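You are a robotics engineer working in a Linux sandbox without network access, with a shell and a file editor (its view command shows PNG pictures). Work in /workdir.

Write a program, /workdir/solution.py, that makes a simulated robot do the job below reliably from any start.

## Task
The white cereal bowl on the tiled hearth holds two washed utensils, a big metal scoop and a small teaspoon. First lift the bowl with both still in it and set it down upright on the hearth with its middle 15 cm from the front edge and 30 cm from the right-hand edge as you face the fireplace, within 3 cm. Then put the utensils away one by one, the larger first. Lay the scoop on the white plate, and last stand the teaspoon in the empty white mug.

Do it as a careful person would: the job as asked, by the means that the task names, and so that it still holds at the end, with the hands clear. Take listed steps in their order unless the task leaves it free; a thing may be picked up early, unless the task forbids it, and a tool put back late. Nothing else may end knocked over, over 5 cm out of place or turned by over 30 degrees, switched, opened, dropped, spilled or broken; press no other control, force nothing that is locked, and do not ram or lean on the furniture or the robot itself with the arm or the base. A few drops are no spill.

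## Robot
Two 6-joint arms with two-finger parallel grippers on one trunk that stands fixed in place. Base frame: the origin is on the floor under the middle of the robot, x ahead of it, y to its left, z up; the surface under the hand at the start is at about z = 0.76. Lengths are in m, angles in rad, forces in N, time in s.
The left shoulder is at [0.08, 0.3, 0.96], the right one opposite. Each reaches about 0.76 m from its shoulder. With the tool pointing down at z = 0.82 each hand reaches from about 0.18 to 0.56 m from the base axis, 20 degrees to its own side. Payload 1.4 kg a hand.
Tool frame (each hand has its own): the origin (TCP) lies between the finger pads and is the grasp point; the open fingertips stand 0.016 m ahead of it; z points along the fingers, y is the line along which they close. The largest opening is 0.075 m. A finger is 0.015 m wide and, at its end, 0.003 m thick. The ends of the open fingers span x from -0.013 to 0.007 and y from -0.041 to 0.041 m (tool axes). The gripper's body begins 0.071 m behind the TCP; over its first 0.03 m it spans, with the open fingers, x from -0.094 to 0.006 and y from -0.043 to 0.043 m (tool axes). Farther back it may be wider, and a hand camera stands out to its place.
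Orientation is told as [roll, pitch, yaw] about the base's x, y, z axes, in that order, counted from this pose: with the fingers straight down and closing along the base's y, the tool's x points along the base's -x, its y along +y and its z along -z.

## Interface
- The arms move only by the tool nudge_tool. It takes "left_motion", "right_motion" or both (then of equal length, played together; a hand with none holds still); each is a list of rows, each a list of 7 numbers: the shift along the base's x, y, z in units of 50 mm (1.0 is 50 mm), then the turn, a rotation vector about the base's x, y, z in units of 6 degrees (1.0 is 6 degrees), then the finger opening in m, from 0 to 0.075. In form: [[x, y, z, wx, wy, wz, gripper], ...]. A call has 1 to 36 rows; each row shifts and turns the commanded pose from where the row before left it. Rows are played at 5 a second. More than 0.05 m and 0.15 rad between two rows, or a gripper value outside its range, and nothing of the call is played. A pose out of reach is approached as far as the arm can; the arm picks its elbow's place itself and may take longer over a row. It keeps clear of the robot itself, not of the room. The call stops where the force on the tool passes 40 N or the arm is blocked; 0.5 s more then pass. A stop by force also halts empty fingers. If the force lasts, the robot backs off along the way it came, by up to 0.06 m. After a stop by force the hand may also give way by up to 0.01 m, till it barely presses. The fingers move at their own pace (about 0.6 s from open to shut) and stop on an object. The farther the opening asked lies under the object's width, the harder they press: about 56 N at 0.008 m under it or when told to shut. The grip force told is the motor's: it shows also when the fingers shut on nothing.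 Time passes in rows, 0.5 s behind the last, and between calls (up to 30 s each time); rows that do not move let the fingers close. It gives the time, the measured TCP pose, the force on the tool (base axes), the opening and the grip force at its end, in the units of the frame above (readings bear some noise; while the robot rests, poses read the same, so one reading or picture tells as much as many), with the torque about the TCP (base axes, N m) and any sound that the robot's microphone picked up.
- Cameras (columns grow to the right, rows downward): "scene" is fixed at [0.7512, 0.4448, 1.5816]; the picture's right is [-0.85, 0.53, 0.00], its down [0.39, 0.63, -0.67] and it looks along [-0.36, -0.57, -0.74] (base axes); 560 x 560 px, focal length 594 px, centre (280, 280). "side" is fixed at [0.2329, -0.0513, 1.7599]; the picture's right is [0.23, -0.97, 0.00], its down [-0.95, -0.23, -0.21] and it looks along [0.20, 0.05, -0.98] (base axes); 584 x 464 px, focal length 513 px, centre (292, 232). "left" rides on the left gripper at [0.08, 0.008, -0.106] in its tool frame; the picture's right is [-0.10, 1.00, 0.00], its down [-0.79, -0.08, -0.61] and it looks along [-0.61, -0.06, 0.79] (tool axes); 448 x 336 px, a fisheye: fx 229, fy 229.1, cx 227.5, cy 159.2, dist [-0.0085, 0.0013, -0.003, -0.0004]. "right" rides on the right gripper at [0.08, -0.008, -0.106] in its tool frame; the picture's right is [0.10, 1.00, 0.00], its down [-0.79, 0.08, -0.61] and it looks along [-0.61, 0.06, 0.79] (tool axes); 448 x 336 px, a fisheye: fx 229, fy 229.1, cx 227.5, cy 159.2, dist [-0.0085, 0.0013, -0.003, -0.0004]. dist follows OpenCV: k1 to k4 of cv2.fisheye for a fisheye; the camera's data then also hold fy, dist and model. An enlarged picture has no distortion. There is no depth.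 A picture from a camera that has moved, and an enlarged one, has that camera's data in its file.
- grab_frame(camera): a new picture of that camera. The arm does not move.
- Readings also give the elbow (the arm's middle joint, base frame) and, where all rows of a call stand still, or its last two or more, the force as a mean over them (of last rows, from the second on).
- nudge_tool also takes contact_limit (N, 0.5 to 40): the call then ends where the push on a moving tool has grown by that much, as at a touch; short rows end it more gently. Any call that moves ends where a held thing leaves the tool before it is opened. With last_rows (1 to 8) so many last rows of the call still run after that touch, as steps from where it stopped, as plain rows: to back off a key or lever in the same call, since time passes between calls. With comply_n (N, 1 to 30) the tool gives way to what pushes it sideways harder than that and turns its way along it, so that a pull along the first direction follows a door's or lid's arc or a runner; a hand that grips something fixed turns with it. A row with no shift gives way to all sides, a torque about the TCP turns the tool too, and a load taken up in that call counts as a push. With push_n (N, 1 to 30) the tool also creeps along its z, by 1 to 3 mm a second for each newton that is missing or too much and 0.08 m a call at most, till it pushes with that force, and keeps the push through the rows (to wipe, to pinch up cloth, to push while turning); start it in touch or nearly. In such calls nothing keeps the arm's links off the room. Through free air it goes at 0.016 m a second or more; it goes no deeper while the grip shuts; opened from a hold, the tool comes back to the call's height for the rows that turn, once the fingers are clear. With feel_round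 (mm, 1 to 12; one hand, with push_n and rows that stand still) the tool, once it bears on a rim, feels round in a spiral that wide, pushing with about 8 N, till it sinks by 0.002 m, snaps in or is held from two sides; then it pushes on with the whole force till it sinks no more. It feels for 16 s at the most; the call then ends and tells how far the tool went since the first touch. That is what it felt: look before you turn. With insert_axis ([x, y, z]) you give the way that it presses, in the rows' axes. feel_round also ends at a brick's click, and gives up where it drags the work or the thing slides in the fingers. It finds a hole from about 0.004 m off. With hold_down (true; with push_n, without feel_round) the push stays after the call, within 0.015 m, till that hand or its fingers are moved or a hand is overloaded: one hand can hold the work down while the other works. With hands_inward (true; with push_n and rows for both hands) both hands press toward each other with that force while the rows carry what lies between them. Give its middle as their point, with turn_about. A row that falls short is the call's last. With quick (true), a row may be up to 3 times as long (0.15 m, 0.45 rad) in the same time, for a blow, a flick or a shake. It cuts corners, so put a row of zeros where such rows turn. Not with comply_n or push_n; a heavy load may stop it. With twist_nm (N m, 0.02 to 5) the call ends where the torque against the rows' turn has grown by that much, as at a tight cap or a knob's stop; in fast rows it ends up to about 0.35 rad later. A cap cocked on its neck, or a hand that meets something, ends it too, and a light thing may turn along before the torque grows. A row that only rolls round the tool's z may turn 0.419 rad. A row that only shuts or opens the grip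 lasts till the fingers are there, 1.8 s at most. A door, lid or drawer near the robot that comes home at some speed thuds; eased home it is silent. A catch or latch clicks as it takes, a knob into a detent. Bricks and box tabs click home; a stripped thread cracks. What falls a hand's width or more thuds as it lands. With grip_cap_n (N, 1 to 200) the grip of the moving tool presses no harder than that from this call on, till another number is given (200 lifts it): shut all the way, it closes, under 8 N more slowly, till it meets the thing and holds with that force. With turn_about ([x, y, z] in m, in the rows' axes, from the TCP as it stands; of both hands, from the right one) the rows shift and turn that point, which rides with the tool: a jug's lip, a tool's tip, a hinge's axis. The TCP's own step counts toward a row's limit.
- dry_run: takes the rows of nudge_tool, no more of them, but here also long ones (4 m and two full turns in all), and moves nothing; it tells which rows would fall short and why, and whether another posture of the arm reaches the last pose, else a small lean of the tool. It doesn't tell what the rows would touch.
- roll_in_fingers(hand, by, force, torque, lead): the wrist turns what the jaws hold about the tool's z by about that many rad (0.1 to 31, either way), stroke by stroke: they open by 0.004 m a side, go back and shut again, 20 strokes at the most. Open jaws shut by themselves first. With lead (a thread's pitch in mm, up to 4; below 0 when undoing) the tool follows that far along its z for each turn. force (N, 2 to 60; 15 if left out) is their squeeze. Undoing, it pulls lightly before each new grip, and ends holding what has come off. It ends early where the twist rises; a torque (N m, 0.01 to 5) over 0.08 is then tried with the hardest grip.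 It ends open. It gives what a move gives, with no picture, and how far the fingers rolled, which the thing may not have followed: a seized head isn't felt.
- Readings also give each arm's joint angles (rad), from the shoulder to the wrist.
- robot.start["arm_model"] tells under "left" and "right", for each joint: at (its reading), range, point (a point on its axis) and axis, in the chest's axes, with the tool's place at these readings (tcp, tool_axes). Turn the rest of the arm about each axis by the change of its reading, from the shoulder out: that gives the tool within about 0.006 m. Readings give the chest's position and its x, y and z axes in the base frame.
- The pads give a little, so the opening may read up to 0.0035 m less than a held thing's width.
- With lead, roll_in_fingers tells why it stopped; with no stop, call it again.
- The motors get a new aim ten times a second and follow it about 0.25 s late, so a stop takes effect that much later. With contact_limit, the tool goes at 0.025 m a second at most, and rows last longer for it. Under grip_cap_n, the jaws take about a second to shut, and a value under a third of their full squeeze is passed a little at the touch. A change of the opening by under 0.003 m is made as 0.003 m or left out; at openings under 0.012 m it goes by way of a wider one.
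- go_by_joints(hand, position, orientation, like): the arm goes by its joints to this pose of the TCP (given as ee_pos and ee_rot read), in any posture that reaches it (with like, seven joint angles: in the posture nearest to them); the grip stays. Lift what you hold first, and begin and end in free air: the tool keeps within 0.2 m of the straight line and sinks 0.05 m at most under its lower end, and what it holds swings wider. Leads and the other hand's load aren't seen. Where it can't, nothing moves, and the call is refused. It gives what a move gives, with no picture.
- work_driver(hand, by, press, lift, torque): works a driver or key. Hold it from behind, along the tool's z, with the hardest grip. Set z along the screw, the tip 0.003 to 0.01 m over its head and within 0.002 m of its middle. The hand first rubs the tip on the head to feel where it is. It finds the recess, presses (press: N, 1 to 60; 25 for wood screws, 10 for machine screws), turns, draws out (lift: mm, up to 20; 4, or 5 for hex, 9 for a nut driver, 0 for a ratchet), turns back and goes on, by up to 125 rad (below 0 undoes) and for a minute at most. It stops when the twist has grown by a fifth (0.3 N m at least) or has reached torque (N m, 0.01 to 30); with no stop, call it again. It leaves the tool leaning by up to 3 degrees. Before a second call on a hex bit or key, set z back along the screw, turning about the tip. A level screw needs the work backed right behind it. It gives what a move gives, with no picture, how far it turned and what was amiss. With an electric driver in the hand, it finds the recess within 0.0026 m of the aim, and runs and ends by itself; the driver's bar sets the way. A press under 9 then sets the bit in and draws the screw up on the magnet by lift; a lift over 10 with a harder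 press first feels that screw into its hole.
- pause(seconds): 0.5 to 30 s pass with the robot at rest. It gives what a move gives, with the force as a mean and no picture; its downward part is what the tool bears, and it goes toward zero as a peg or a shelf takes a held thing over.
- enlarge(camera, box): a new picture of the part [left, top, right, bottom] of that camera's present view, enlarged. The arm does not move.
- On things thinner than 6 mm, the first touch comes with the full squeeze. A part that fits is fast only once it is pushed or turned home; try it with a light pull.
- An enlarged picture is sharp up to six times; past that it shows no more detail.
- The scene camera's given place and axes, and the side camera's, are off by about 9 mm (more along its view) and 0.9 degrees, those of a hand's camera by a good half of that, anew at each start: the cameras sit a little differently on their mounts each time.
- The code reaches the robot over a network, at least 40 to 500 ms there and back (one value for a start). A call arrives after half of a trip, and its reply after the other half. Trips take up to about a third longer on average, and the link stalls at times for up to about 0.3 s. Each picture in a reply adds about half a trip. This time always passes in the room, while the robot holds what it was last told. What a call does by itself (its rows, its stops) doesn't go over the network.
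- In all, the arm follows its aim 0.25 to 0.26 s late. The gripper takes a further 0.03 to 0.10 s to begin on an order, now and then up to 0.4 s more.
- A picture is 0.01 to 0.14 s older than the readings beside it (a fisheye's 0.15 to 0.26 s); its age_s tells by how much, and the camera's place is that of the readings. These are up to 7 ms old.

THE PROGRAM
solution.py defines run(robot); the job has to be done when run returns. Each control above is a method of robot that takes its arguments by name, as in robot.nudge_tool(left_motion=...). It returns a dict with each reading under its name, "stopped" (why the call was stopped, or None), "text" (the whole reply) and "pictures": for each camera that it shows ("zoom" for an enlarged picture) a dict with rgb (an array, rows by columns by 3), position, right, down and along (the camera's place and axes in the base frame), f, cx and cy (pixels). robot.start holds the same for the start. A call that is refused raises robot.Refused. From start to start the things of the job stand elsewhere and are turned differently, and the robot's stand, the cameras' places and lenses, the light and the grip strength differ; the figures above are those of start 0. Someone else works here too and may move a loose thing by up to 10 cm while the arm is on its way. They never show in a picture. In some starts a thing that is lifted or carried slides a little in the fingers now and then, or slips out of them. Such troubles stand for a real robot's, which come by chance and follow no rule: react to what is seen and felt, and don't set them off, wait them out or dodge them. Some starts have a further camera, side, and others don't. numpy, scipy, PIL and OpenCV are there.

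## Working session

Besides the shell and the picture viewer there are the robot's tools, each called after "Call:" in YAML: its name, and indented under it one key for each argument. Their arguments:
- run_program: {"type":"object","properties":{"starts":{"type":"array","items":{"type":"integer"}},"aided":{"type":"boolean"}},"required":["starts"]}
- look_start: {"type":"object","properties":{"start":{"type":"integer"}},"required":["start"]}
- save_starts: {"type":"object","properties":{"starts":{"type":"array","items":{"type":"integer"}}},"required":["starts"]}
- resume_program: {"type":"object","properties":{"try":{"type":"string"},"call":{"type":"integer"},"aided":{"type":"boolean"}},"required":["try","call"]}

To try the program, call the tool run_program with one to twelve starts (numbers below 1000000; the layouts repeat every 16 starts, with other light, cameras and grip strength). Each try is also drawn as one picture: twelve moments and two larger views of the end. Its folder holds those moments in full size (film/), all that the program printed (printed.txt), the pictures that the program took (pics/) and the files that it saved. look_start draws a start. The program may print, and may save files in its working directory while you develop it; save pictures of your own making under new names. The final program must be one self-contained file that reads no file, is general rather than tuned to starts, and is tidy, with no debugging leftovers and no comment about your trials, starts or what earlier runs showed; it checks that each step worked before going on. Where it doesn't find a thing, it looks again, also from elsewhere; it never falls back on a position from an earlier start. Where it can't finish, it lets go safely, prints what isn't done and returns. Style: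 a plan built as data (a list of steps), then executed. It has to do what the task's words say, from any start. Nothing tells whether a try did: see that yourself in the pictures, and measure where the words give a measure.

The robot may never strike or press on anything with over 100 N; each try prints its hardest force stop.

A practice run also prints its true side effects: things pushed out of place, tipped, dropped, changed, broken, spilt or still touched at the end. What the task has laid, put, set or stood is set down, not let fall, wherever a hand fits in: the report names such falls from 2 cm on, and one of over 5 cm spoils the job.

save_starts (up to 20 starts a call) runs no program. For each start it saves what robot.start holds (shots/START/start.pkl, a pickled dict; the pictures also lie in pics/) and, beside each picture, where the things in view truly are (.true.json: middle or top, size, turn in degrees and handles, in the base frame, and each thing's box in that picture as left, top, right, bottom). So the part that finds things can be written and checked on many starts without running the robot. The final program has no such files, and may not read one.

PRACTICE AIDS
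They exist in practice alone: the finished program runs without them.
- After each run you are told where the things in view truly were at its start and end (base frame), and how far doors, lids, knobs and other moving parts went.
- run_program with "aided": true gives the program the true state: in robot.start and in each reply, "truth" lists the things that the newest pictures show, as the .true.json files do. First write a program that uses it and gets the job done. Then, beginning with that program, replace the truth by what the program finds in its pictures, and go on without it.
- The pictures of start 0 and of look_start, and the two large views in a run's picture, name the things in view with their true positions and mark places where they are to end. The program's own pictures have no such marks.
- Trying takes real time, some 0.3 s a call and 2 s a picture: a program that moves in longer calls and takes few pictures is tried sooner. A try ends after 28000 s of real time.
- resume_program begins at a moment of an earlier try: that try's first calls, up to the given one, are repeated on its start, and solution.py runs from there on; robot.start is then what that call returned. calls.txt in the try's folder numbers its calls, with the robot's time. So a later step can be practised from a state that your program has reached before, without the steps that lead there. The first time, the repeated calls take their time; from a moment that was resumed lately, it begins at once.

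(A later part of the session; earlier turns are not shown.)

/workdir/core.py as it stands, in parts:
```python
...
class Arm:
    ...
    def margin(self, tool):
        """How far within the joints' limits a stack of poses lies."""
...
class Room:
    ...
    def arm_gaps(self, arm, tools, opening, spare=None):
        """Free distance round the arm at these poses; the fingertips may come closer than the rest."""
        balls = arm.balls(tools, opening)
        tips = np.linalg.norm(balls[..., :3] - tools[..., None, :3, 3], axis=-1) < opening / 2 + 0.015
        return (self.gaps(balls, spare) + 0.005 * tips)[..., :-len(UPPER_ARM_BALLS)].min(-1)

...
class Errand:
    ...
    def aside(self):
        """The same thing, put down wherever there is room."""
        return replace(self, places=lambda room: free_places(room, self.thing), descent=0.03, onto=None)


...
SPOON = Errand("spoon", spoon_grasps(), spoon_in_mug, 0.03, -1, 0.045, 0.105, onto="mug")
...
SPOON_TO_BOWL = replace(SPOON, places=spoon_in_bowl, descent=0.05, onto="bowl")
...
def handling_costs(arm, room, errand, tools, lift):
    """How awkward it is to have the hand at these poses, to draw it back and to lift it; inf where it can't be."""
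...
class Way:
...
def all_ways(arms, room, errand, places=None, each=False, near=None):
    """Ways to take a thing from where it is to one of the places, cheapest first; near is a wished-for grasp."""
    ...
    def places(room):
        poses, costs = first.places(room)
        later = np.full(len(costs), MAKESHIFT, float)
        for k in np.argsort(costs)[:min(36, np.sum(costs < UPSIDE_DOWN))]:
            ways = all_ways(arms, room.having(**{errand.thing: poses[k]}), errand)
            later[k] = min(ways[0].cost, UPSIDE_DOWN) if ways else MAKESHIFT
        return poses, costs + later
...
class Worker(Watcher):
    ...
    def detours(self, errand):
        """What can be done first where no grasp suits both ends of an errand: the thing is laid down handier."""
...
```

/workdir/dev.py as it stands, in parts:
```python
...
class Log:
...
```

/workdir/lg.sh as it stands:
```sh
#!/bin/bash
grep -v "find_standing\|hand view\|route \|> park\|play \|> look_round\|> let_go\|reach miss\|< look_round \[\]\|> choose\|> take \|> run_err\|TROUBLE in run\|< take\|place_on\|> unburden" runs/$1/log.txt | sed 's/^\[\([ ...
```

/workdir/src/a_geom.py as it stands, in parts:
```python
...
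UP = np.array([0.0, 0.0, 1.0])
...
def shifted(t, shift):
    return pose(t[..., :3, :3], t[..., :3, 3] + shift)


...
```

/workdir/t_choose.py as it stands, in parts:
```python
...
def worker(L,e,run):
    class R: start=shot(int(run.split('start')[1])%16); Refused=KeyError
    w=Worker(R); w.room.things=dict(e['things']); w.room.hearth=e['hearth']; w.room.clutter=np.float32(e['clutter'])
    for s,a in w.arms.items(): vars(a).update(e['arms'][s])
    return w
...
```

Call:
run_program:
  starts: [15,29,36,40,42,44]
  aided: true

```text
start 15: the program ran to its end; ended at 408 s after 139 calls; force stops 0; side effects: none; picture: runs/036_start15/film.png
truly, at the start (base frame, m): cereal bowl middle [0.669, 0.03, 0.794], turned -90.0 degrees; hearth front strip top [0.495, 0.45, 0.76], turned -90.0 degrees; popcorn scoop middle [0.694, 0.026, 0.841], turned -77.0 degrees; side plate middle [0.539, 0.282, 0.77], turned -136.0 degrees; teaspoon middle [0.669, 0.029, 0.824], turned -90.0 degrees; mug middle [0.403, 0.008, 0.807], turned -97.0 degrees; salt shaker middle [0.649, -0.11, 0.804], turned -90.0 degrees; tumbler middle [0.71, -0.25, 0.806], turned -90.0 degrees
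truly, at the end (base frame, m): cereal bowl middle [0.498, -0.203, 0.794], turned -133.0 degrees; hearth front strip top [0.495, 0.45, 0.76], turned -90.0 degrees; popcorn scoop middle [0.516, 0.261, 0.789], turned -135.0 degrees; side plate middle [0.539, 0.282, 0.77], turned -136.0 degrees; teaspoon middle [0.426, 0.023, 0.832], turned 174.0 degrees; mug middle [0.403, 0.008, 0.807], turned -97.0 degrees
truly, parts that move: orange can ring pull turns from 0 (shut) to 100 (open) degrees: -0 at the start, -0 to -0 on the way, -0 at the end
All done.

start 29: the program ran to its end; ended at 345 s after 129 calls; force stops 0; side effects: none; picture: runs/036_start29/film.png
truly, at the start (base frame, m): cereal bowl middle [0.61, 0.013, 0.794], turned -90.0 degrees; hearth front strip top [0.395, 0.35, 0.76], turned -90.0 degrees; popcorn scoop middle [0.635, 0.01, 0.841], turned -77.0 degrees; side plate middle [0.402, 0.298, 0.77], turned -169.0 degrees; teaspoon middle [0.61, 0.012, 0.824], turned -90.0 degrees; mug middle [0.38, -0.065, 0.807], turned -135.0 degrees; tumbler middle [0.61, -0.35, 0.806], turned -90.0 degrees; salt shaker middle [0.59, -0.127, 0.804], turned -90.0 degrees; popcorn bowl middle [0.715, 0.487, 0.825], turned -90.0 degrees
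truly, at the end (base frame, m): cereal bowl middle [0.402, -0.298, 0.794], turned -159.0 degrees; hearth front strip top [0.395, 0.35, 0.76], turned -90.0 degrees; popcorn scoop middle [0.4, 0.272, 0.79], turned -104.0 degrees; side plate middle [0.402, 0.298, 0.77], turned -169.0 degrees; teaspoon middle [0.4, -0.033, 0.83], turned -124.0 degrees; mug middle [0.38, -0.065, 0.807], turned -135.0 degrees; tumbler middle [0.61, -0.35, 0.806], turned -90.0 degrees
truly, parts that move: cassette slot flap turns from 0 (shut) to 90 (open) degrees: -0 at the start, -0 to -0 on the way, -0 at the end; orange can ring pull turns from 0 (shut) to 100 (open) degrees: -0 at the start, -0 to -0 on the way, -0 at the end; recorder stop button slides from 0 (shut) to 2 (open) mm: -0 at the start, -0 to -0 on the way, -0 at the end; recorder fast forward button slides from 0 (shut) to 2 (open) mm: -0 at the start, -0 to -0 on the way, -0 at the end
All done.

start 36: the program ran to its end; ended at 457 s after 163 calls; force stops 0; side effects: none; picture: runs/036_start36/film.png
truly, at the start (base frame, m): cereal bowl middle [0.71, 0.137, 0.794], turned -90.0 degrees; hearth front strip top [0.495, 0.45, 0.76], turned -90.0 degrees; popcorn scoop middle [0.735, 0.133, 0.841], turned -77.0 degrees; side plate middle [0.533, 0.449, 0.77], turned -124.0 degrees; teaspoon middle [0.71, 0.136, 0.824], turned -90.0 degrees; mug middle [0.469, 0.233, 0.807], turned 94.0 degrees; tumbler middle [0.71, -0.25, 0.806], turned -90.0 degrees; salt shaker middle [0.69, -0.003, 0.804], turned -90.0 degrees
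truly, at the end (base frame, m): cereal bowl middle [0.5, -0.2, 0.794], turned 119.0 degrees; hearth front strip top [0.495, 0.45, 0.76], turned -90.0 degrees; popcorn scoop middle [0.574, 0.471, 0.787], turned 10.0 degrees; side plate middle [0.533, 0.449, 0.77], turned -124.0 degrees; teaspoon middle [0.484, 0.228, 0.829], turned -140.0 degrees; mug middle [0.469, 0.233, 0.807], turned 94.0 degrees
truly, parts that move: orange can ring pull turns from 0 (shut) to 100 (open) degrees: -0 at the start, -0 to -0 on the way, -0 at the end; recorder record button slides from 0 (shut) to 2 (open) mm: -0 at the start, -0 to -0 on the way, -0 at the end; recorder play button slides from 0 (shut) to 2 (open) mm: -0 at the start, -0 to -0 on the way, -0 at the end; recorder rewind button slides from 0 (shut) to 2 (open) mm: -0 at the start, -0 to -0 on the way, -0 at the end; recorder counter reset button slides from 0 (shut) to 2 (open) mm: -0 at the start, -0 to -0 on the way, -0 at the end; recorder eject button slides from 0 (shut) to 2 (open) mm: -0 at the start, -0 to -0 on the way, -0 at the end
All done.

start 40: the program ran to its end; ended at 355 s after 148 calls; force stops 0; side effects: none; picture: runs/036_start40/film.png
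truly, at the start (base frame, m): cereal bowl middle [0.709, 0.03, 0.794], turned -90.0 degrees; hearth front strip top [0.395, 0.45, 0.76], turned -90.0 degrees; popcorn scoop middle [0.734, 0.026, 0.841], turned -77.0 degrees; side plate middle [0.46, 0.301, 0.77], turned 161.0 degrees; teaspoon middle [0.709, 0.029, 0.824], turned -90.0 degrees; mug middle [0.335, 0.068, 0.807], turned 127.0 degrees; tumbler middle [0.61, -0.25, 0.806], turned -90.0 degrees; salt shaker middle [0.689, -0.11, 0.804], turned -90.0 degrees; popcorn bowl middle [0.715, 0.587, 0.825], turned -90.0 degrees
truly, at the end (base frame, m): cereal bowl middle [0.402, -0.197, 0.794], turned -72.0 degrees; hearth front strip top [0.395, 0.45, 0.76], turned -90.0 degrees; popcorn scoop middle [0.471, 0.294, 0.793], turned -72.0 degrees; side plate middle [0.46, 0.301, 0.77], turned 161.0 degrees; teaspoon middle [0.365, 0.069, 0.832], turned -135.0 degrees; mug middle [0.335, 0.068, 0.807], turned 127.0 degrees; popcorn bowl middle [0.715, 0.587, 0.825], turned -90.0 degrees
truly, parts that move: orange can ring pull turns from 0 (shut) to 100 (open) degrees: -0 at the start, -0 to -0 on the way, -0 at the end; sound switch slides from 0 (shut) to 7 (open) mm: 0 at the start, 0 to 0 on the way, 0 at the end; repeat switch slides from 0 (shut) to 7 (open) mm: 0 at the start, 0 to 0 on the way, 0 at the end; key lock switch slides from 0 (shut) to 7 (open) mm: 0 at the start, 0 to 0 on the way, 0 at the end; recorder pause button slides from 0 (shut) to 2 (open) mm: -0 at the start, -0 to -0 on the way, -0 at the end; recorder counter reset button slides from 0 (shut) to 2 (open) mm: -0 at the start, -0 to -0 on the way, -0 at the end
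All done.

start 42: the program ran to its end; ended at 519 s after 186 calls; force stops 0; side effects: none; picture: runs/036_start42/film.png
truly, at the start (base frame, m): cereal bowl middle [0.687, 0.447, 0.794], turned -45.0 degrees; hearth front strip top [0.103, 0.456, 0.76], turned -45.0 degrees; popcorn scoop middle [0.708, 0.462, 0.841], turned -32.0 degrees; side plate middle [0.461, 0.503, 0.77], turned -45.0 degrees; teaspoon middle [0.688, 0.446, 0.824], turned -45.0 degrees; mug middle [0.45, 0.199, 0.807], turned -143.0 degrees; popcorn bowl middle [0.232, 0.779, 0.825], turned -45.0 degrees; orange can ring pull middle [0.518, 0.704, 0.888], turned to -0.0 degrees (shut 0.0, open 100.0); orange drink can middle [0.515, 0.702, 0.825], turned -63.0 degrees
truly, at the end (base frame, m): cereal bowl middle [0.562, -0.002, 0.794], turned -48.0 degrees; hearth front strip top [0.103, 0.456, 0.76], turned -45.0 degrees; popcorn scoop middle [0.469, 0.507, 0.793], turned 30.0 degrees; side plate middle [0.461, 0.503, 0.77], turned -45.0 degrees; teaspoon middle [0.454, 0.227, 0.828], turned -63.0 degrees; mug middle [0.45, 0.199, 0.807], turned -143.0 degrees; popcorn bowl middle [0.232, 0.779, 0.825], turned -45.0 degrees; orange can ring pull middle [0.518, 0.704, 0.888], turned to -0.0 degrees (shut 0.0, open 100.0); orange drink can middle [0.515, 0.702, 0.825], turned -63.0 degrees; recorder pause button middle [0.56, 0.791, 0.84], slid to -0.0 (shut 0.0, open 0.002); recorder record button middle [0.575, 0.776, 0.84], slid to -0.0 (shut 0.0, open 0.002); recorder counter reset button middle [0.568, 0.817, 0.876], slid to -0.0 (shut 0.0, open 0.002); cassette slot flap middle [0.548, 0.866, 0.959], turned to -0.0 degrees (shut 0.0, open 90.0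)
truly, parts that move: orange can ring pull turns from 0 (shut) to 100 (open) degrees: -0 at the start, -0 to -0 on the way, -0 at the end; recorder pause button slides from 0 (shut) to 2 (open) mm: -0 at the start, -0 to -0 on the way, -0 at the end; recorder record button slides from 0 (shut) to 2 (open) mm: -0 at the start, -0 to -0 on the way, -0 at the end; recorder counter reset button slides from 0 (shut) to 2 (open) mm: -0 at the start, -0 to -0 on the way, -0 at the end; cassette slot flap turns from 0 (shut) to 90 (open) degrees: -0 at the start, -0 to -0 on the way, -0 at the end; selector sixth input button slides from 0 (shut) to 3 (open) mm: -0 at the start, -0 to -0 on the way, -0 at the end; tracking knob turns from -90 (shut) to 90 (open) degrees: -0 at the start, -0 to -0 on the way, -0 at the end; selector fifth input button slides from 0 (shut) to 3 (open) mm: -0 at the start, -0 to -0 on the way, -0 at the end
All done.

start 44: the program ran to its end; ended at 365 s after 141 calls; force stops 0; side effects: none; picture: runs/036_start44/film.png
truly, at the start (base frame, m): cereal bowl middle [0.54, -0.07, 0.794], turned -90.0 degrees; hearth front strip top [0.395, 0.35, 0.76], turned -90.0 degrees; popcorn scoop middle [0.565, -0.074, 0.841], turned -77.0 degrees; side plate middle [0.478, 0.18, 0.77], turned -121.0 degrees; teaspoon middle [0.54, -0.071, 0.824], turned -90.0 degrees; mug middle [0.288, -0.116, 0.807], turned 106.0 degrees; salt shaker middle [0.52, -0.21, 0.804], turned -90.0 degrees; tumbler middle [0.61, -0.35, 0.806], turned -90.0 degrees; popcorn bowl middle [0.715, 0.487, 0.825], turned -90.0 degrees
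truly, at the end (base frame, m): cereal bowl middle [0.401, -0.299, 0.794], turned -14.0 degrees; hearth front strip top [0.395, 0.35, 0.76], turned -90.0 degrees; popcorn scoop middle [0.501, 0.164, 0.789], turned -43.0 degrees; side plate middle [0.478, 0.18, 0.77], turned -121.0 degrees; teaspoon middle [0.293, -0.135, 0.837], turned 88.0 degrees; mug middle [0.288, -0.116, 0.807], turned 106.0 degrees; tumbler middle [0.61, -0.35, 0.806], turned -90.0 degrees
truly, parts that move: cassette slot flap turns from 0 (shut) to 90 (open) degrees: -0 at the start, -0 to -0 on the way, -0 at the end; selector sixth input button slides from 0 (shut) to 3 (open) mm: -0 at the start, -0 to -0 on the way, -0 at the end; selector fifth input button slides from 0 (shut) to 3 (open) mm: -0 at the start, -0 to -0 on the way, -0 at the end; orange can ring pull turns from 0 (shut) to 100 (open) degrees: -0 at the start, -0 to -0 on the way, -0 at the end; recorder stop button slides from 0 (shut) to 2 (open) mm: -0 at the start, -0 to -0 on the way, -0 at the end; recorder fast forward button slides from 0 (shut) to 2 (open) mm: -0 at the start, -0 to -0 on the way, -0 at the end; recorder play button slides from 0 (shut) to 2 (open) mm: -0 at the start, -0 to -0 on the way, -0 at the end; recorder counter reset button slides from 0 (shut) to 2 (open) mm: -0 at the start, -0 to -0 on the way, -0 at the end
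All done.
```

```bash
cd /workdir; for s in 36 42; do echo == $s; ./lg.sh 036_start$s 140; done; ./lg.sh 036_start44 140| tail -12
```

```text
== 36
0 > survey
20 #15 lying scoop v[8, 9] sc0.61 seen1.54 ag0.70 2nd0.36 (0.754 0.118 0.839 hd-77 dip2 up0.99) ERR(-1 2 -2) yaw0 7s
20 #16 hearth (0.358 -0.489 0.760 hd-1 dip-0 up1.00) [3.967 1.894] [-0.002  0.001  0.     0.     0.    -0.   ]
20 > take_stock
24 #24 lying scoop v[12, 13] sc0.62 seen1.54 ag0.70 2nd0.36 (0.754 0.118 0.839 hd-77 dip2 up0.99) ERR(-1 2 -2) yaw0 
24 #25 lying spoon v[12, 13] sc0.35 seen0.66 ag0.80 2nd0.16 (0.718 0.142 0.829 hd-84 dip2 up-0.98) ERR(-8 0 5) yaw7 5s
24 < choose Way(left cost6.78 grasp[-0.055  0.041  0.055] place(0.511 -0.191 0.760 hd-60 dip-0 up1.00)) 13s
33 fingers 0.0 w0.0103
34 > bring bowl left [ 0.52  -0.123  0.815]
39 #36 held bowl v[18, 19, 17] sc0.45 seen0.87 ag0.81 2nd0.20 (0.721 0.136 0.787 hd-1 dip-1 up1.00) ERR(-4 -1 -0) 
45 #45 held bowl v[23, 24, 22] sc0.30 seen0.70 ag0.73 2nd0.13 (0.511 -0.189 0.794 hd-60 dip0 up1.00) ERR(-4 -1 -0) 
45 > set_down bowl left [ 0.522 -0.12   0.814]
50 fingers 0.04 w0.0400
52 > take_stock
56 #67 lying scoop v[29, 30] sc0.63 seen1.49 ag0.72 2nd0.39 (0.505 -0.237 0.841 hd-136 dip1 up0.99) ERR(-0 -1 -1) yaw1 
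56 #68 lying spoon v[29, 30] sc0.25 seen0.43 ag0.83 2nd0.15 (0.511 -0.196 0.824 hd-159 dip-3 up-1.00) ERR(-1 -6 0) yaw-5 4s
56 < choose Way(left cost2.59 grasp[0.065 0.    0.   ] place(0.592 0.445 0.813 hd-15 dip-14 up0.97)) 0s
60 #73 lying scoop v[32, 33, 31] sc0.72 seen1.83 ag0.67 2nd0.38 (0.504 -0.237 0.841 hd-136 dip1 up0.99) ERR(-1 -1 -1) yaw1 7s
67 fingers 0.0 w0.0203
68 > bring scoop left [0.653 0.429 0.829]
73 #82 held scoop v[35, 36, 34] sc0.69 seen1.62 ag0.72 2nd0.39 (0.507 -0.239 0.881 hd-136 dip2 up0.99) ERR(-0 -0 -0) yaw1 3s
79 #92 held scoop v[40, 41, 39] sc0.45 seen0.93 ag0.74 2nd0.12 (0.601 0.443 0.862 hd-16 dip-14 up0.97) ERR(-3 1 -2) yaw0 3s
79 > set_down scoop left [0.653 0.424 0.832]
84 fingers 0.045 w0.0450
86 > take_stock
90 #114 lying scoop v[46, 47] sc0.57 seen1.45 ag0.70 2nd0.35 (0.611 0.484 0.786 hd10 dip-3 up0.98) ERR(-4 2 -3) yaw0 7s
92 #115 lying spoon v[48, 49] sc0.70 seen1.42 ag0.77 2nd0.45 (0.512 -0.192 0.828 hd-153 dip-3 up-0.91) ERR(-0 -1 3) yaw1 
92 < choose None 0s
92 < choose None 2s
92 < choose None 3s
92 < choose Way(right cost0.43 grasp[ 0.063 -0.028  0.056] place(0.511 -0.191 0.760 hd-151 dip-0 up1.00)) 3s
102 STOP stopped in row 5 (right hand): the held thing left the tool; the commanded pose is now the measured one
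102 fingers 0.0 w0.0115
103 > bring bowl right [ 0.442 -0.198  0.816]
108 #130 held bowl v[54, 55, 53] sc0.32 seen0.80 ag0.66 2nd0.22 (0.514 -0.187 0.789 hd-63 dip3 up1.00) ERR(-1 -0 -0) 
114 #139 held bowl v[59, 60, 58] sc0.56 seen1.20 ag0.77 2nd0.24 (0.510 -0.191 0.797 hd-149 dip1 up1.00) ERR(-3 -1 1) 
114 > set_down bowl right [ 0.441 -0.197  0.812]
119 fingers 0.04 w0.0403
121 > take_stock
125 #160 lying scoop v[65, 66] sc0.57 seen1.45 ag0.69 2nd0.35 (0.610 0.481 0.789 hd8 dip-5 up0.98) ERR(-5 0 -1) yaw-2 
127 #161 lying spoon v[67, 68] sc0.56 seen1.39 ag0.70 2nd0.37 (0.510 -0.194 0.828 hd118 dip-4 up-0.95) ERR(-2 -4 4) yaw0 
127 < choose Way(right cost1.25 grasp[-0.045  0.     0.003] place(0.488 0.226 0.837 hd-135 dip76 up-0.23)) 0s
131 #166 lying spoon v[70, 71, 69] sc0.60 seen1.27 ag0.74 2nd0.37 (0.509 -0.194 0.830 hd118 dip-5 up-0.81) ERR(-4 -4 6) yaw1 
136 fingers 0.0 w0.0080
138 > bring spoon right [0.496 0.237 0.88 ]
143 #174 held spoon v[73, 74, 72] sc0.45 seen0.95 ag0.75 2nd0.26 (0.508 -0.195 0.875 hd118 dip-5 up-0.78) ERR(-5 -3 8) yaw-0 
149 #183 held spoon v[78, 79, 77] sc0.33 seen1.09 ag0.61 2nd0.20 (0.495 0.227 0.945 hd-127 dip80 up0.11) ERR(-2 -4 -2) yaw-0 
149 > set_down spoon right [0.497 0.239 0.881]
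155 fingers 0.03 w0.0300
157 > take_stock
161 #206 lying scoop v[84, 85] sc0.54 seen1.45 ag0.69 2nd0.34 (0.611 0.483 0.787 hd10 dip-3 up0.98) ERR(-4 2 -2) yaw0 
163 #207 lying spoon v[86, 87] sc-0.02 seen0.67 ag0.42 2nd0.04 (0.436 0.227 0.760 hd-4 dip-0 up0.81) ERR(-64 -9 -69) yaw137 6s
163 #208 in_mug spoon v[86, 87] sc0.33 seen0.73 ag0.76 2nd0.18 (0.498 0.233 0.832 hd-143 dip58 up0.52) ERR(-2 -2 3) yaw-2 
163 END pics 88 cpu 161.973866787 MB 339
== 42
0 > survey
20 #15 lying scoop v[8, 9] sc0.59 seen1.38 ag0.72 2nd0.38 (0.717 0.451 0.841 hd-32 dip0 up0.99) ERR(-1 -1 -1) yaw0 7s
20 #16 hearth (0.654 -0.321 0.760 hd44 dip-0 up1.00) [1.992 1.882] [-0.005 -0.002  0.     0.     0.     0.   ]
20 > take_stock
24 #24 lying scoop v[12, 13] sc0.56 seen1.38 ag0.69 2nd0.35 (0.717 0.451 0.840 hd-32 dip1 up0.99) ERR(-1 -1 -1) yaw0 
24 #25 lying spoon v[12, 13] sc0.32 seen0.81 ag0.64 2nd0.12 (0.680 0.445 0.818 hd-47 dip-11 up-0.98) ERR(2 -3 -6) yaw-1 5s
24 < choose Way(left cost6.47 grasp[-0.055 -0.041  0.055] place(0.551 -0.002 0.760 hd-1 dip-0 up1.00)) 16s
35 fingers 0.0 w0.0115
36 > bring bowl left [ 0.495 -0.042  0.815]
41 #38 held bowl v[18, 19, 17] sc0.22 seen0.52 ag0.69 2nd0.10 (0.677 0.444 0.786 hd3 dip-1 up1.00) ERR(-0 -4 0) 
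48 #46 held bowl v[23, 24, 22] sc0.31 seen0.68 ag0.74 2nd0.11 (0.550 0.005 0.794 hd-1 dip-0 up1.00) ERR(-0 -3 0) 
48 > set_down bowl left [ 0.495 -0.044  0.808]
53 fingers 0.04 w0.0395
55 > take_stock
59 #67 lying scoop v[29, 30] sc0.58 seen1.36 ag0.71 2nd0.37 (0.589 -0.001 0.839 hd-34 dip1 up0.99) ERR(-1 -0 -2) yaw-0 
59 #68 lying spoon v[29, 30] sc0.14 seen0.33 ag0.63 2nd0.07 (0.559 0.001 0.817 hd-62 dip-14 up-0.95) ERR(10 1 -8) yaw-12 6s
59 < choose None 0s
59 < choose None 4s
59 < choose Way(left cost2.58 grasp[-0.04  -0.036  0.012] place(0.450 0.100 0.778 hd30 dip-0 up1.00)) 4s
63 #75 lying scoop v[32, 33, 31] sc0.48 seen1.01 ag0.76 2nd0.23 (0.588 0.002 0.839 hd-32 dip1 up0.99) ERR(-2 2 -2) yaw1 
69 fingers 0.0 w0.0031
74 #83 lying scoop v[35, 36, 34] sc0.08 seen0.99 ag0.25 2nd0.02 (0.576 -0.007 0.864 hd-24 dip-8 up0.88) ERR(-15 -8 -26) yaw10 7s
74 #84 held scoop v[35, 36, 34] sc0.35 seen0.84 ag0.73 2nd0.14 (0.586 -0.002 0.882 hd-31 dip4 up0.93) ERR(-3 1 -3) yaw2 3s
74 > bring scoop left [0.433 0.049 0.79 ]
79 #86 held scoop v[38, 39, 37] sc0.36 seen0.85 ag0.73 2nd0.13 (0.586 -0.003 0.883 hd-32 dip4 up0.92) ERR(-4 0 -2) yaw2 3s
85 #95 held scoop v[43, 44, 42] sc0.48 seen1.49 ag0.63 2nd0.31 (0.456 0.102 0.813 hd-0 dip-1 up1.00) ERR(-1 -1 -2) yaw-1 3s
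85 > set_down scoop left [0.409 0.067 0.787]
91 fingers 0.026 w0.0258
93 > take_stock
97 #118 lying scoop v[49, 50] sc0.67 seen1.54 ag0.75 2nd0.36 (0.446 0.108 0.785 hd2 dip-4 up1.00) ERR(-3 2 2) yaw1 
99 #119 lying spoon v[51, 52] sc0.73 seen1.33 ag0.86 2nd0.45 (0.548 -0.004 0.822 hd-48 dip-4 up0.94) ERR(-0 -4 -3) yaw2 5s
99 < choose Way(left cost0.80 grasp[0.045 0.    0.   ] place(0.475 0.544 0.796 hd60 dip-6 up0.99)) 0s
103 #123 lying scoop v[54, 55, 53] sc0.43 seen0.93 ag0.77 2nd0.17 (0.447 0.106 0.782 hd2 dip-6 up0.98) ERR(-1 -1 -2) yaw2 
108 fingers 0.0 w0.0218
109 > bring scoop left [0.517 0.543 0.805]
114 #130 held scoop v[57, 58, 56] sc0.31 seen0.68 ag0.75 2nd0.09 (0.448 0.106 0.822 hd3 dip-6 up0.98) ERR(-2 -0 -2) yaw2 3s
120 #139 held scoop v[62, 63, 61] sc0.29 seen0.59 ag0.78 2nd0.10 (0.484 0.516 0.845 hd29 dip-6 up1.00) ERR(-3 0 -1) yaw0 3s
120 > set_down scoop left [0.515 0.543 0.806]
126 fingers 0.045 w0.0448
128 > take_stock
132 #163 lying scoop v[68, 69] sc0.54 seen1.14 ag0.78 2nd0.26 (0.478 0.522 0.792 hd30 dip-4 up0.99) ERR(-2 -0 -3) yaw1 
134 #164 lying spoon v[70, 71] sc0.72 seen1.33 ag0.86 2nd0.45 (0.549 -0.004 0.822 hd-48 dip-4 up0.94) ERR(-0 -4 -3) yaw2 
134 < choose Way(left cost0.73 grasp[-0.045  0.     0.003] place(0.453 0.211 0.839 hd120 dip90 up0.00)) 0s
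138 #169 lying spoon v[73, 74, 72] sc0.49 seen0.82 ag0.84 2nd0.16 (0.549 -0.004 0.822 hd-48 dip-3 up0.95) ERR(-0 -4 -3) yaw2 
144 fingers 0.0 w0.0073
146 > bring spoon left [0.451 0.214 0.884]
151 #178 held spoon v[76, 77, 75] sc0.14 seen0.37 ag0.70 2nd0.07 (0.547 -0.007 0.860 hd-51 dip1 up-0.26) ERR(-2 -7 -8) yaw-0 
158 #188 held spoon v[81, 82, 80] sc0.06 seen0.34 ag0.56 2nd0.06 (0.451 0.213 0.939 hd112 dip85 up-0.08) ERR(1 -3 -5) yaw-25 
158 > peer [0.454 0.207 0.941] 0
161 #198 held spoon v[81, 82, 80, 85] sc0.11 seen0.65 ag0.42 2nd0.05 (0.449 0.218 0.944 hd115 dip76 up0.09) ERR(-1 1 -0) yaw-23 4s
161 > peer [0.454 0.207 0.941] 1
164 #208 held spoon v[81, 82, 80, 85, 86] sc0.18 seen0.94 ag0.44 2nd0.12 (0.448 0.218 0.943 hd121 dip78 up0.10) ERR(-0 1 -1) yaw-16 4s
164 > peer [0.454 0.207 0.941] 2
167 #218 held spoon v[81, 82, 80, 85, 86, 87] sc0.25 seen1.26 ag0.43 2nd0.13 (0.448 0.218 0.941 hd118 dip78 up0.10) ERR(-0 1 -3) yaw-19 5s
167 > set_down spoon left [0.45  0.213 0.884]
173 fingers 0.03 w0.0300
175 > take_stock
179 #241 lying scoop v[90, 91] sc0.53 seen1.14 ag0.78 2nd0.24 (0.478 0.522 0.791 hd30 dip-4 up0.99) ERR(-2 -0 -5) yaw0 
181 #242 lying spoon v[92, 93] sc0.02 seen1.02 ag0.32 2nd0.12 (0.424 0.245 0.772 hd-111 dip-14 up-0.76) ERR(-19 14 -56) yaw-48 4s
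181 #243 in_mug spoon v[92, 93] sc0.22 seen0.49 ag0.66 2nd0.07 (0.444 0.229 0.832 hd-61 dip64 up-0.14) ERR(1 -2 4) yaw2 
181 > search spoon []
181 > peer [0.452 0.211 0.84 ] 0
186 #246 lying spoon v[94, 95, 96] sc-0.01 seen1.16 ag0.28 2nd0.11 (0.422 0.236 0.773 hd-107 dip0 up-0.80) ERR(-21 5 -55) yaw-44 6s
186 #247 in_mug spoon v[94, 95, 96] sc0.37 seen1.06 ag0.56 2nd0.19 (0.443 0.227 0.831 hd-67 dip62 up-0.45) ERR(-0 -4 3) yaw-4 
186 END pics 97 cpu 214.524187666 MB 361
123 #147 held spoon v[59, 60, 58, 63] sc0.31 seen0.83 ag0.63 2nd0.15 (0.294 -0.136 0.944 hd-64 dip89 up0.01) ERR(-1 0 2) yaw-146 4s
123 > set_down spoon right [ 0.292 -0.137  0.882]
128 fingers 0.03 w0.0301
130 > take_stock
134 #169 lying scoop v[66, 67] sc0.70 seen1.48 ag0.83 2nd0.45 (0.517 0.149 0.789 hd-43 dip-1 up1.00) ERR(-2 1 -1) yaw-0 
136 #170 lying spoon v[68, 69] sc-0.06 seen0.86 ag0.34 2nd0.08 (0.289 -0.132 0.813 hd-44 dip41 up0.52) ERR(-6 3 -24) yaw-132 5s
136 #171 in_mug spoon v[68, 69] sc0.21 seen0.71 ag0.51 2nd0.04 (0.273 -0.127 0.842 hd-29 dip73 up0.07) ERR(-21 9 5) yaw-117 
136 > search spoon []
136 > peer [ 0.292 -0.135  0.839] 0
141 #174 lying spoon v[70, 71, 72] sc-0.15 seen0.78 ag0.25 2nd0.06 (0.269 -0.085 0.755 hd-28 dip-3 up0.96) ERR(-26 50 -82) yaw-116 9s
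141 #175 in_mug spoon v[70, 71, 72] sc0.34 seen0.96 ag0.56 2nd0.16 (0.293 -0.134 0.839 hd110 dip89 up-0.03) ERR(-2 2 2) yaw22 
141 END pics 73 cpu 151.333951547 MB 337
```

View /workdir/runs/036_start36/film.png

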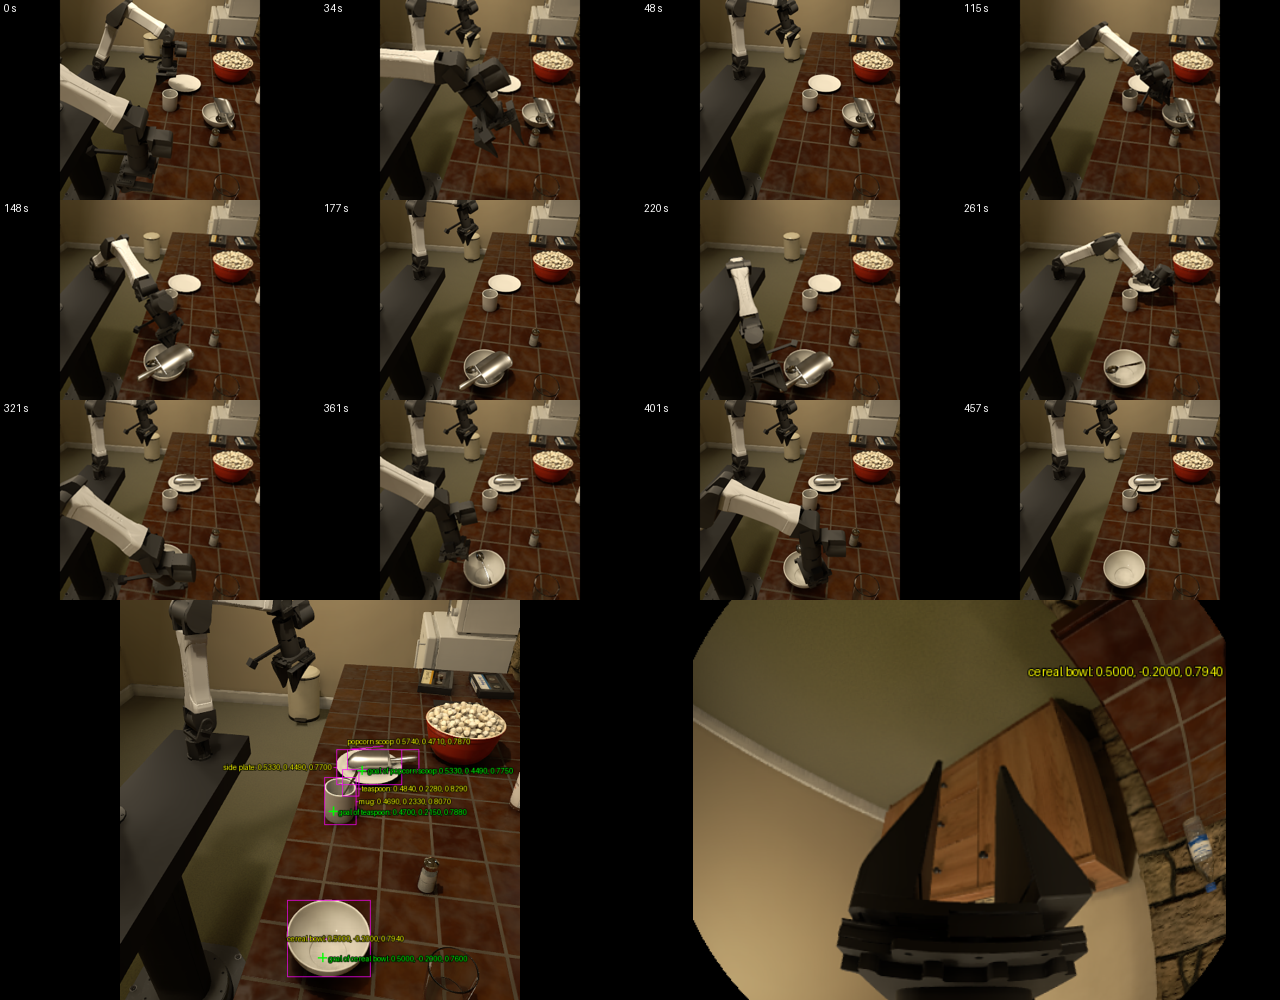

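```bash
cd /workdir && cat t_choose.py; grep -n "choose\|#115\|#114" runs/036_start36/log.txt | cut -c1-150; python - <<'EOF'
from dev import *
L=Log('036_start36')
print([(k,e['tag'],e['n']) for k,e in enumerate(L.log) if e['tag'] in('choose','set_down')])
e=[e for e in L.log if e['tag']=='play' and 80<=e['n']<=87]
np.set_printoptions(precision=3,suppress=True)
for x in e: print(x['n'],x['tool'][:3,3],'y',x['tool'][:3,1],'z',x['tool'][:3,2],x['force'])
EOF
```

```text
"""t_choose.py RUN [nth]: redo a logged choice of a way for the bowl"""
from dev import *; from core import *; import sys,time
np.set_printoptions(precision=3,suppress=True,linewidth=200)
def worker(L,e,run):
    class R: start=shot(int(run.split('start')[1])%16); Refused=KeyError
    w=Worker(R); w.room.things=dict(e['things']); w.room.hearth=e['hearth']; w.room.clutter=np.float32(e['clutter'])
    for s,a in w.arms.items(): vars(a).update(e['arms'][s])
    return w
if __name__=='__main__':
  for run in sys.argv[1:]:
    L=Log(run); e=next(e for e in L.log if e['tag']=='choose'); w=worker(L,e,run)
    if 'shaker' not in w.room.things:
        W=next(x['W'] for x in L.log if x.get('W') is not None); c=carry(W,np.array([e['truth']['salt shaker']['centre']]))[0]; w.room.things['shaker']=pose(np.eye(3),np.r_[c[:2],0.76])
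    t=time.time(); arms=w.arms.values(); ol=outlook(arms,w.room); print(run,'outlook',ol.round(1))
    for way in all_ways(arms,w.room,BOWL,(bowl_at_goal(w.room)[0],ol),each=True)[:6]:
        start=w.room.things['bowl']@way.grasp; ends=shifted(np.array([start,way.place@way.grasp]),BOWL.rise*UP); load=w.load_of(BOWL,start)
        p,c=w.route(way.arm,*ends,load); k=np.argmin(np.abs(bowl_at_goal(w.room)[0]-way.place).sum((1,2)))
        print(' ',way.arm.side,f'cost{way.cost:.1f} (outlook {ol[k]:.1f}) route{c:.1f} top{p[:,2,3].max()-start[2,3]:.3f} spin{SPINS[k]/DEG:.0f} sag',sizes(way.arm.sag(start,load)),sizes(way.arm.sag(ends[1],load)),'margins',way.arm.margin(ends),'z',start[:3,2],way.grasp[:3,3])
36:[24 t=48]  > choose bowl
41:[24 t=48]  < choose Way(left cost6.78 grasp[-0.055  0.041  0.055] place(0.511 -0.191 0.760 hd-60 dip-0 up1.00)) 13s
98:[56 t=176]  > choose scoop
99:[56 t=176]  < choose Way(left cost2.59 grasp[0.065 0.    0.   ] place(0.592 0.445 0.813 hd-15 dip-14 up0.97)) 0s
157:[90 t=276]  #114 find_lying scoop v[46, 47] sc0.57 seen1.45 ag0.70 2nd0.35 (0.611 0.484 0.786 hd10 dip-3 up0.98) ERR(-4 2 -3) yaw0 7s
158:[92 t=276]  #115 find_lying spoon v[48, 49] sc0.70 seen1.42 ag0.77 2nd0.45 (0.512 -0.192 0.828 hd-153 dip-3 up-0.91) ERR(-0 -1 3) yaw1 
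160:[92 t=276]  > choose spoon
161:[92 t=276]  < choose None 0s
162:[92 t=276]  > choose spoon
163:[92 t=276]  < choose None 2s
164:[92 t=276]  > choose spoon
165:[92 t=276]  < choose None 3s
166:[92 t=276]  > choose bowl
168:[92 t=276]  < choose Way(right cost0.43 grasp[ 0.063 -0.028  0.056] place(0.511 -0.191 0.760 hd-151 dip-0 up1.00)) 3s
225:[127 t=365]  > choose spoon
226:[127 t=365]  < choose Way(right cost1.25 grasp[-0.045  0.     0.003] place(0.488 0.226 0.837 hd-135 dip76 up-0.23)) 0s
[(26, 'choose', 24), (53, 'set_down', 45), (69, 'choose', 56), (100, 'set_down', 79), (116, 'choose', 92), (117, 'choose', 92), (118, 'choose', 92), (119, 'choose', 92), (146, 'set_down', 114), (162, 'choose', 127), (191, 'set_down', 149)]
80 [0.652 0.423 0.866] y [-0.189  0.328  0.925] z [ 0.483  0.852 -0.203] [-0.9, -0.2, 0.9]
81 [0.652 0.423 0.859] y [-0.2    0.33   0.923] z [ 0.486  0.851 -0.199] [-0.1, -1.1, 0.0]
82 [0.652 0.424 0.833] y [-0.173  0.314  0.934] z [ 0.485  0.852 -0.196] [-10.5, 0.2, 4.0]
83 [0.653 0.423 0.833] y [-0.173  0.317  0.932] z [ 0.487  0.85  -0.199] [-2.1, 0.3, 0.6]
85 [0.634 0.391 0.868] y [-0.164  0.326  0.931] z [ 0.494  0.844 -0.209] [9.5, 0.9, -5.0]
86 [0.28  0.551 0.981] y [-0.777  0.629  0.006] z [ 0.182  0.234 -0.955] [-1.2, -1.7, -1.7]
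```

```bash
cd /workdir && cat > t_sp.py <<'EOF'
from t_choose import *
run,k=sys.argv[1],int(sys.argv[2])
L=Log(run); e=L.log[k]; w=worker(L,e,run); room=w.room
print({n:(a[:3,3].round(3)) for n,a in room.things.items()})
G,gc=SPOON.grasps; tools=room.things['spoon']@G
for arm in w.arms.values():
    m=arm.margin(tools); m2=arm.margin(shifted(tools,0.045*UP)); g=room.arm_gaps(arm,tools,0.03); c=handling_costs(arm,room,SPOON,tools,0.045)
    print(arm.side,'reach',(np.minimum(m,m2)>0.08).sum(),'gap ok',(g>0.004).sum(),'both',((np.minimum(m,m2)>0.08)&(g>0.004)&(tools[:,2,2]<0.35)).sum(),'finite',np.isfinite(c).sum())
    ok=np.flatnonzero((np.minimum(m,m2)>0.08)&(tools[:,2,2]<0.35)); 
    for i in ok[np.argsort(-g[ok])][:5]: print('  gap %.4f m %.2f'%(g[i],m[i]),G[i][:3,3],'z',tools[i][:3,2],c[i])
    print(' direct',len(all_ways([arm],room,SPOON)),'aside',len(all_ways([arm],room,SPOON.aside())),'tobowl',len(all_ways([arm],room,SPOON_TO_BOWL)))
for d in w.detours(SPOON)[:2]:
    p,c=d.places(room); print(np.sort(c)[:10])
EOF
OMP_NUM_THREADS=1 python t_sp.py 036_start36 116
```

```text
{'plate': array([0.548, 0.456, 0.76 ]), 'bowl': array([ 0.514, -0.193,  0.76 ]), 'mug': array([0.483, 0.222, 0.76 ]), 'shaker': array([0.701, 0.002, 0.76 ]), 'glass': array([ 0.719, -0.243,  0.76 ]), 'scoop': array([0.611, 0.484, 0.786]), 'spoon': array([ 0.512, -0.192,  0.828])}
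left reach 34 gap ok 356 both 0 finite 0
  gap -0.0204 m 0.11 [-0.035  0.     0.003] z [0.987 0.145 0.068] inf
  gap -0.0206 m 0.10 [-0.045  0.     0.003] z [0.987 0.145 0.068] inf
  gap -0.0208 m 0.09 [-0.053  0.     0.003] z [0.987 0.145 0.068] inf
  gap -0.0338 m 0.25 [-0.035  0.     0.003] z [ 0.991 -0.018  0.129] inf
  gap -0.0339 m 0.13 [-0.027  0.007  0.01 ] z [ 0.911 -0.338  0.238] inf
 direct 0 aside 0 tobowl 0
right reach 154 gap ok 356 both 94 finite 94
  gap 0.0139 m 0.99 [-0.045  0.007 -0.004] z [ 0.66   0.027 -0.751] 0.0062235909700393555
  gap 0.0136 m 0.58 [-0.031  0.008 -0.005] z [ 0.412 -0.17  -0.895] 0.02862912595272063
  gap 0.0136 m 0.84 [-0.029  0.008 -0.005] z [ 0.544 -0.073 -0.836] 0.02862912595272063
  gap 0.0136 m 1.06 [-0.035  0.     0.003] z [ 0.66   0.027 -0.751] 0.2270476984977722
  gap 0.0129 m 0.76 [-0.029  0.005 -0.006] z [ 0.442  0.122 -0.889] 0.08668740272521971
 direct 0 aside 12 tobowl 12
[0.887 0.941 0.947 1.012 1.029 1.052 1.091 1.093 1.105 1.115]
[1.823 1.831 1.841 1.857 1.95  1.96  1.978 1.982 1.989 1.995]
```

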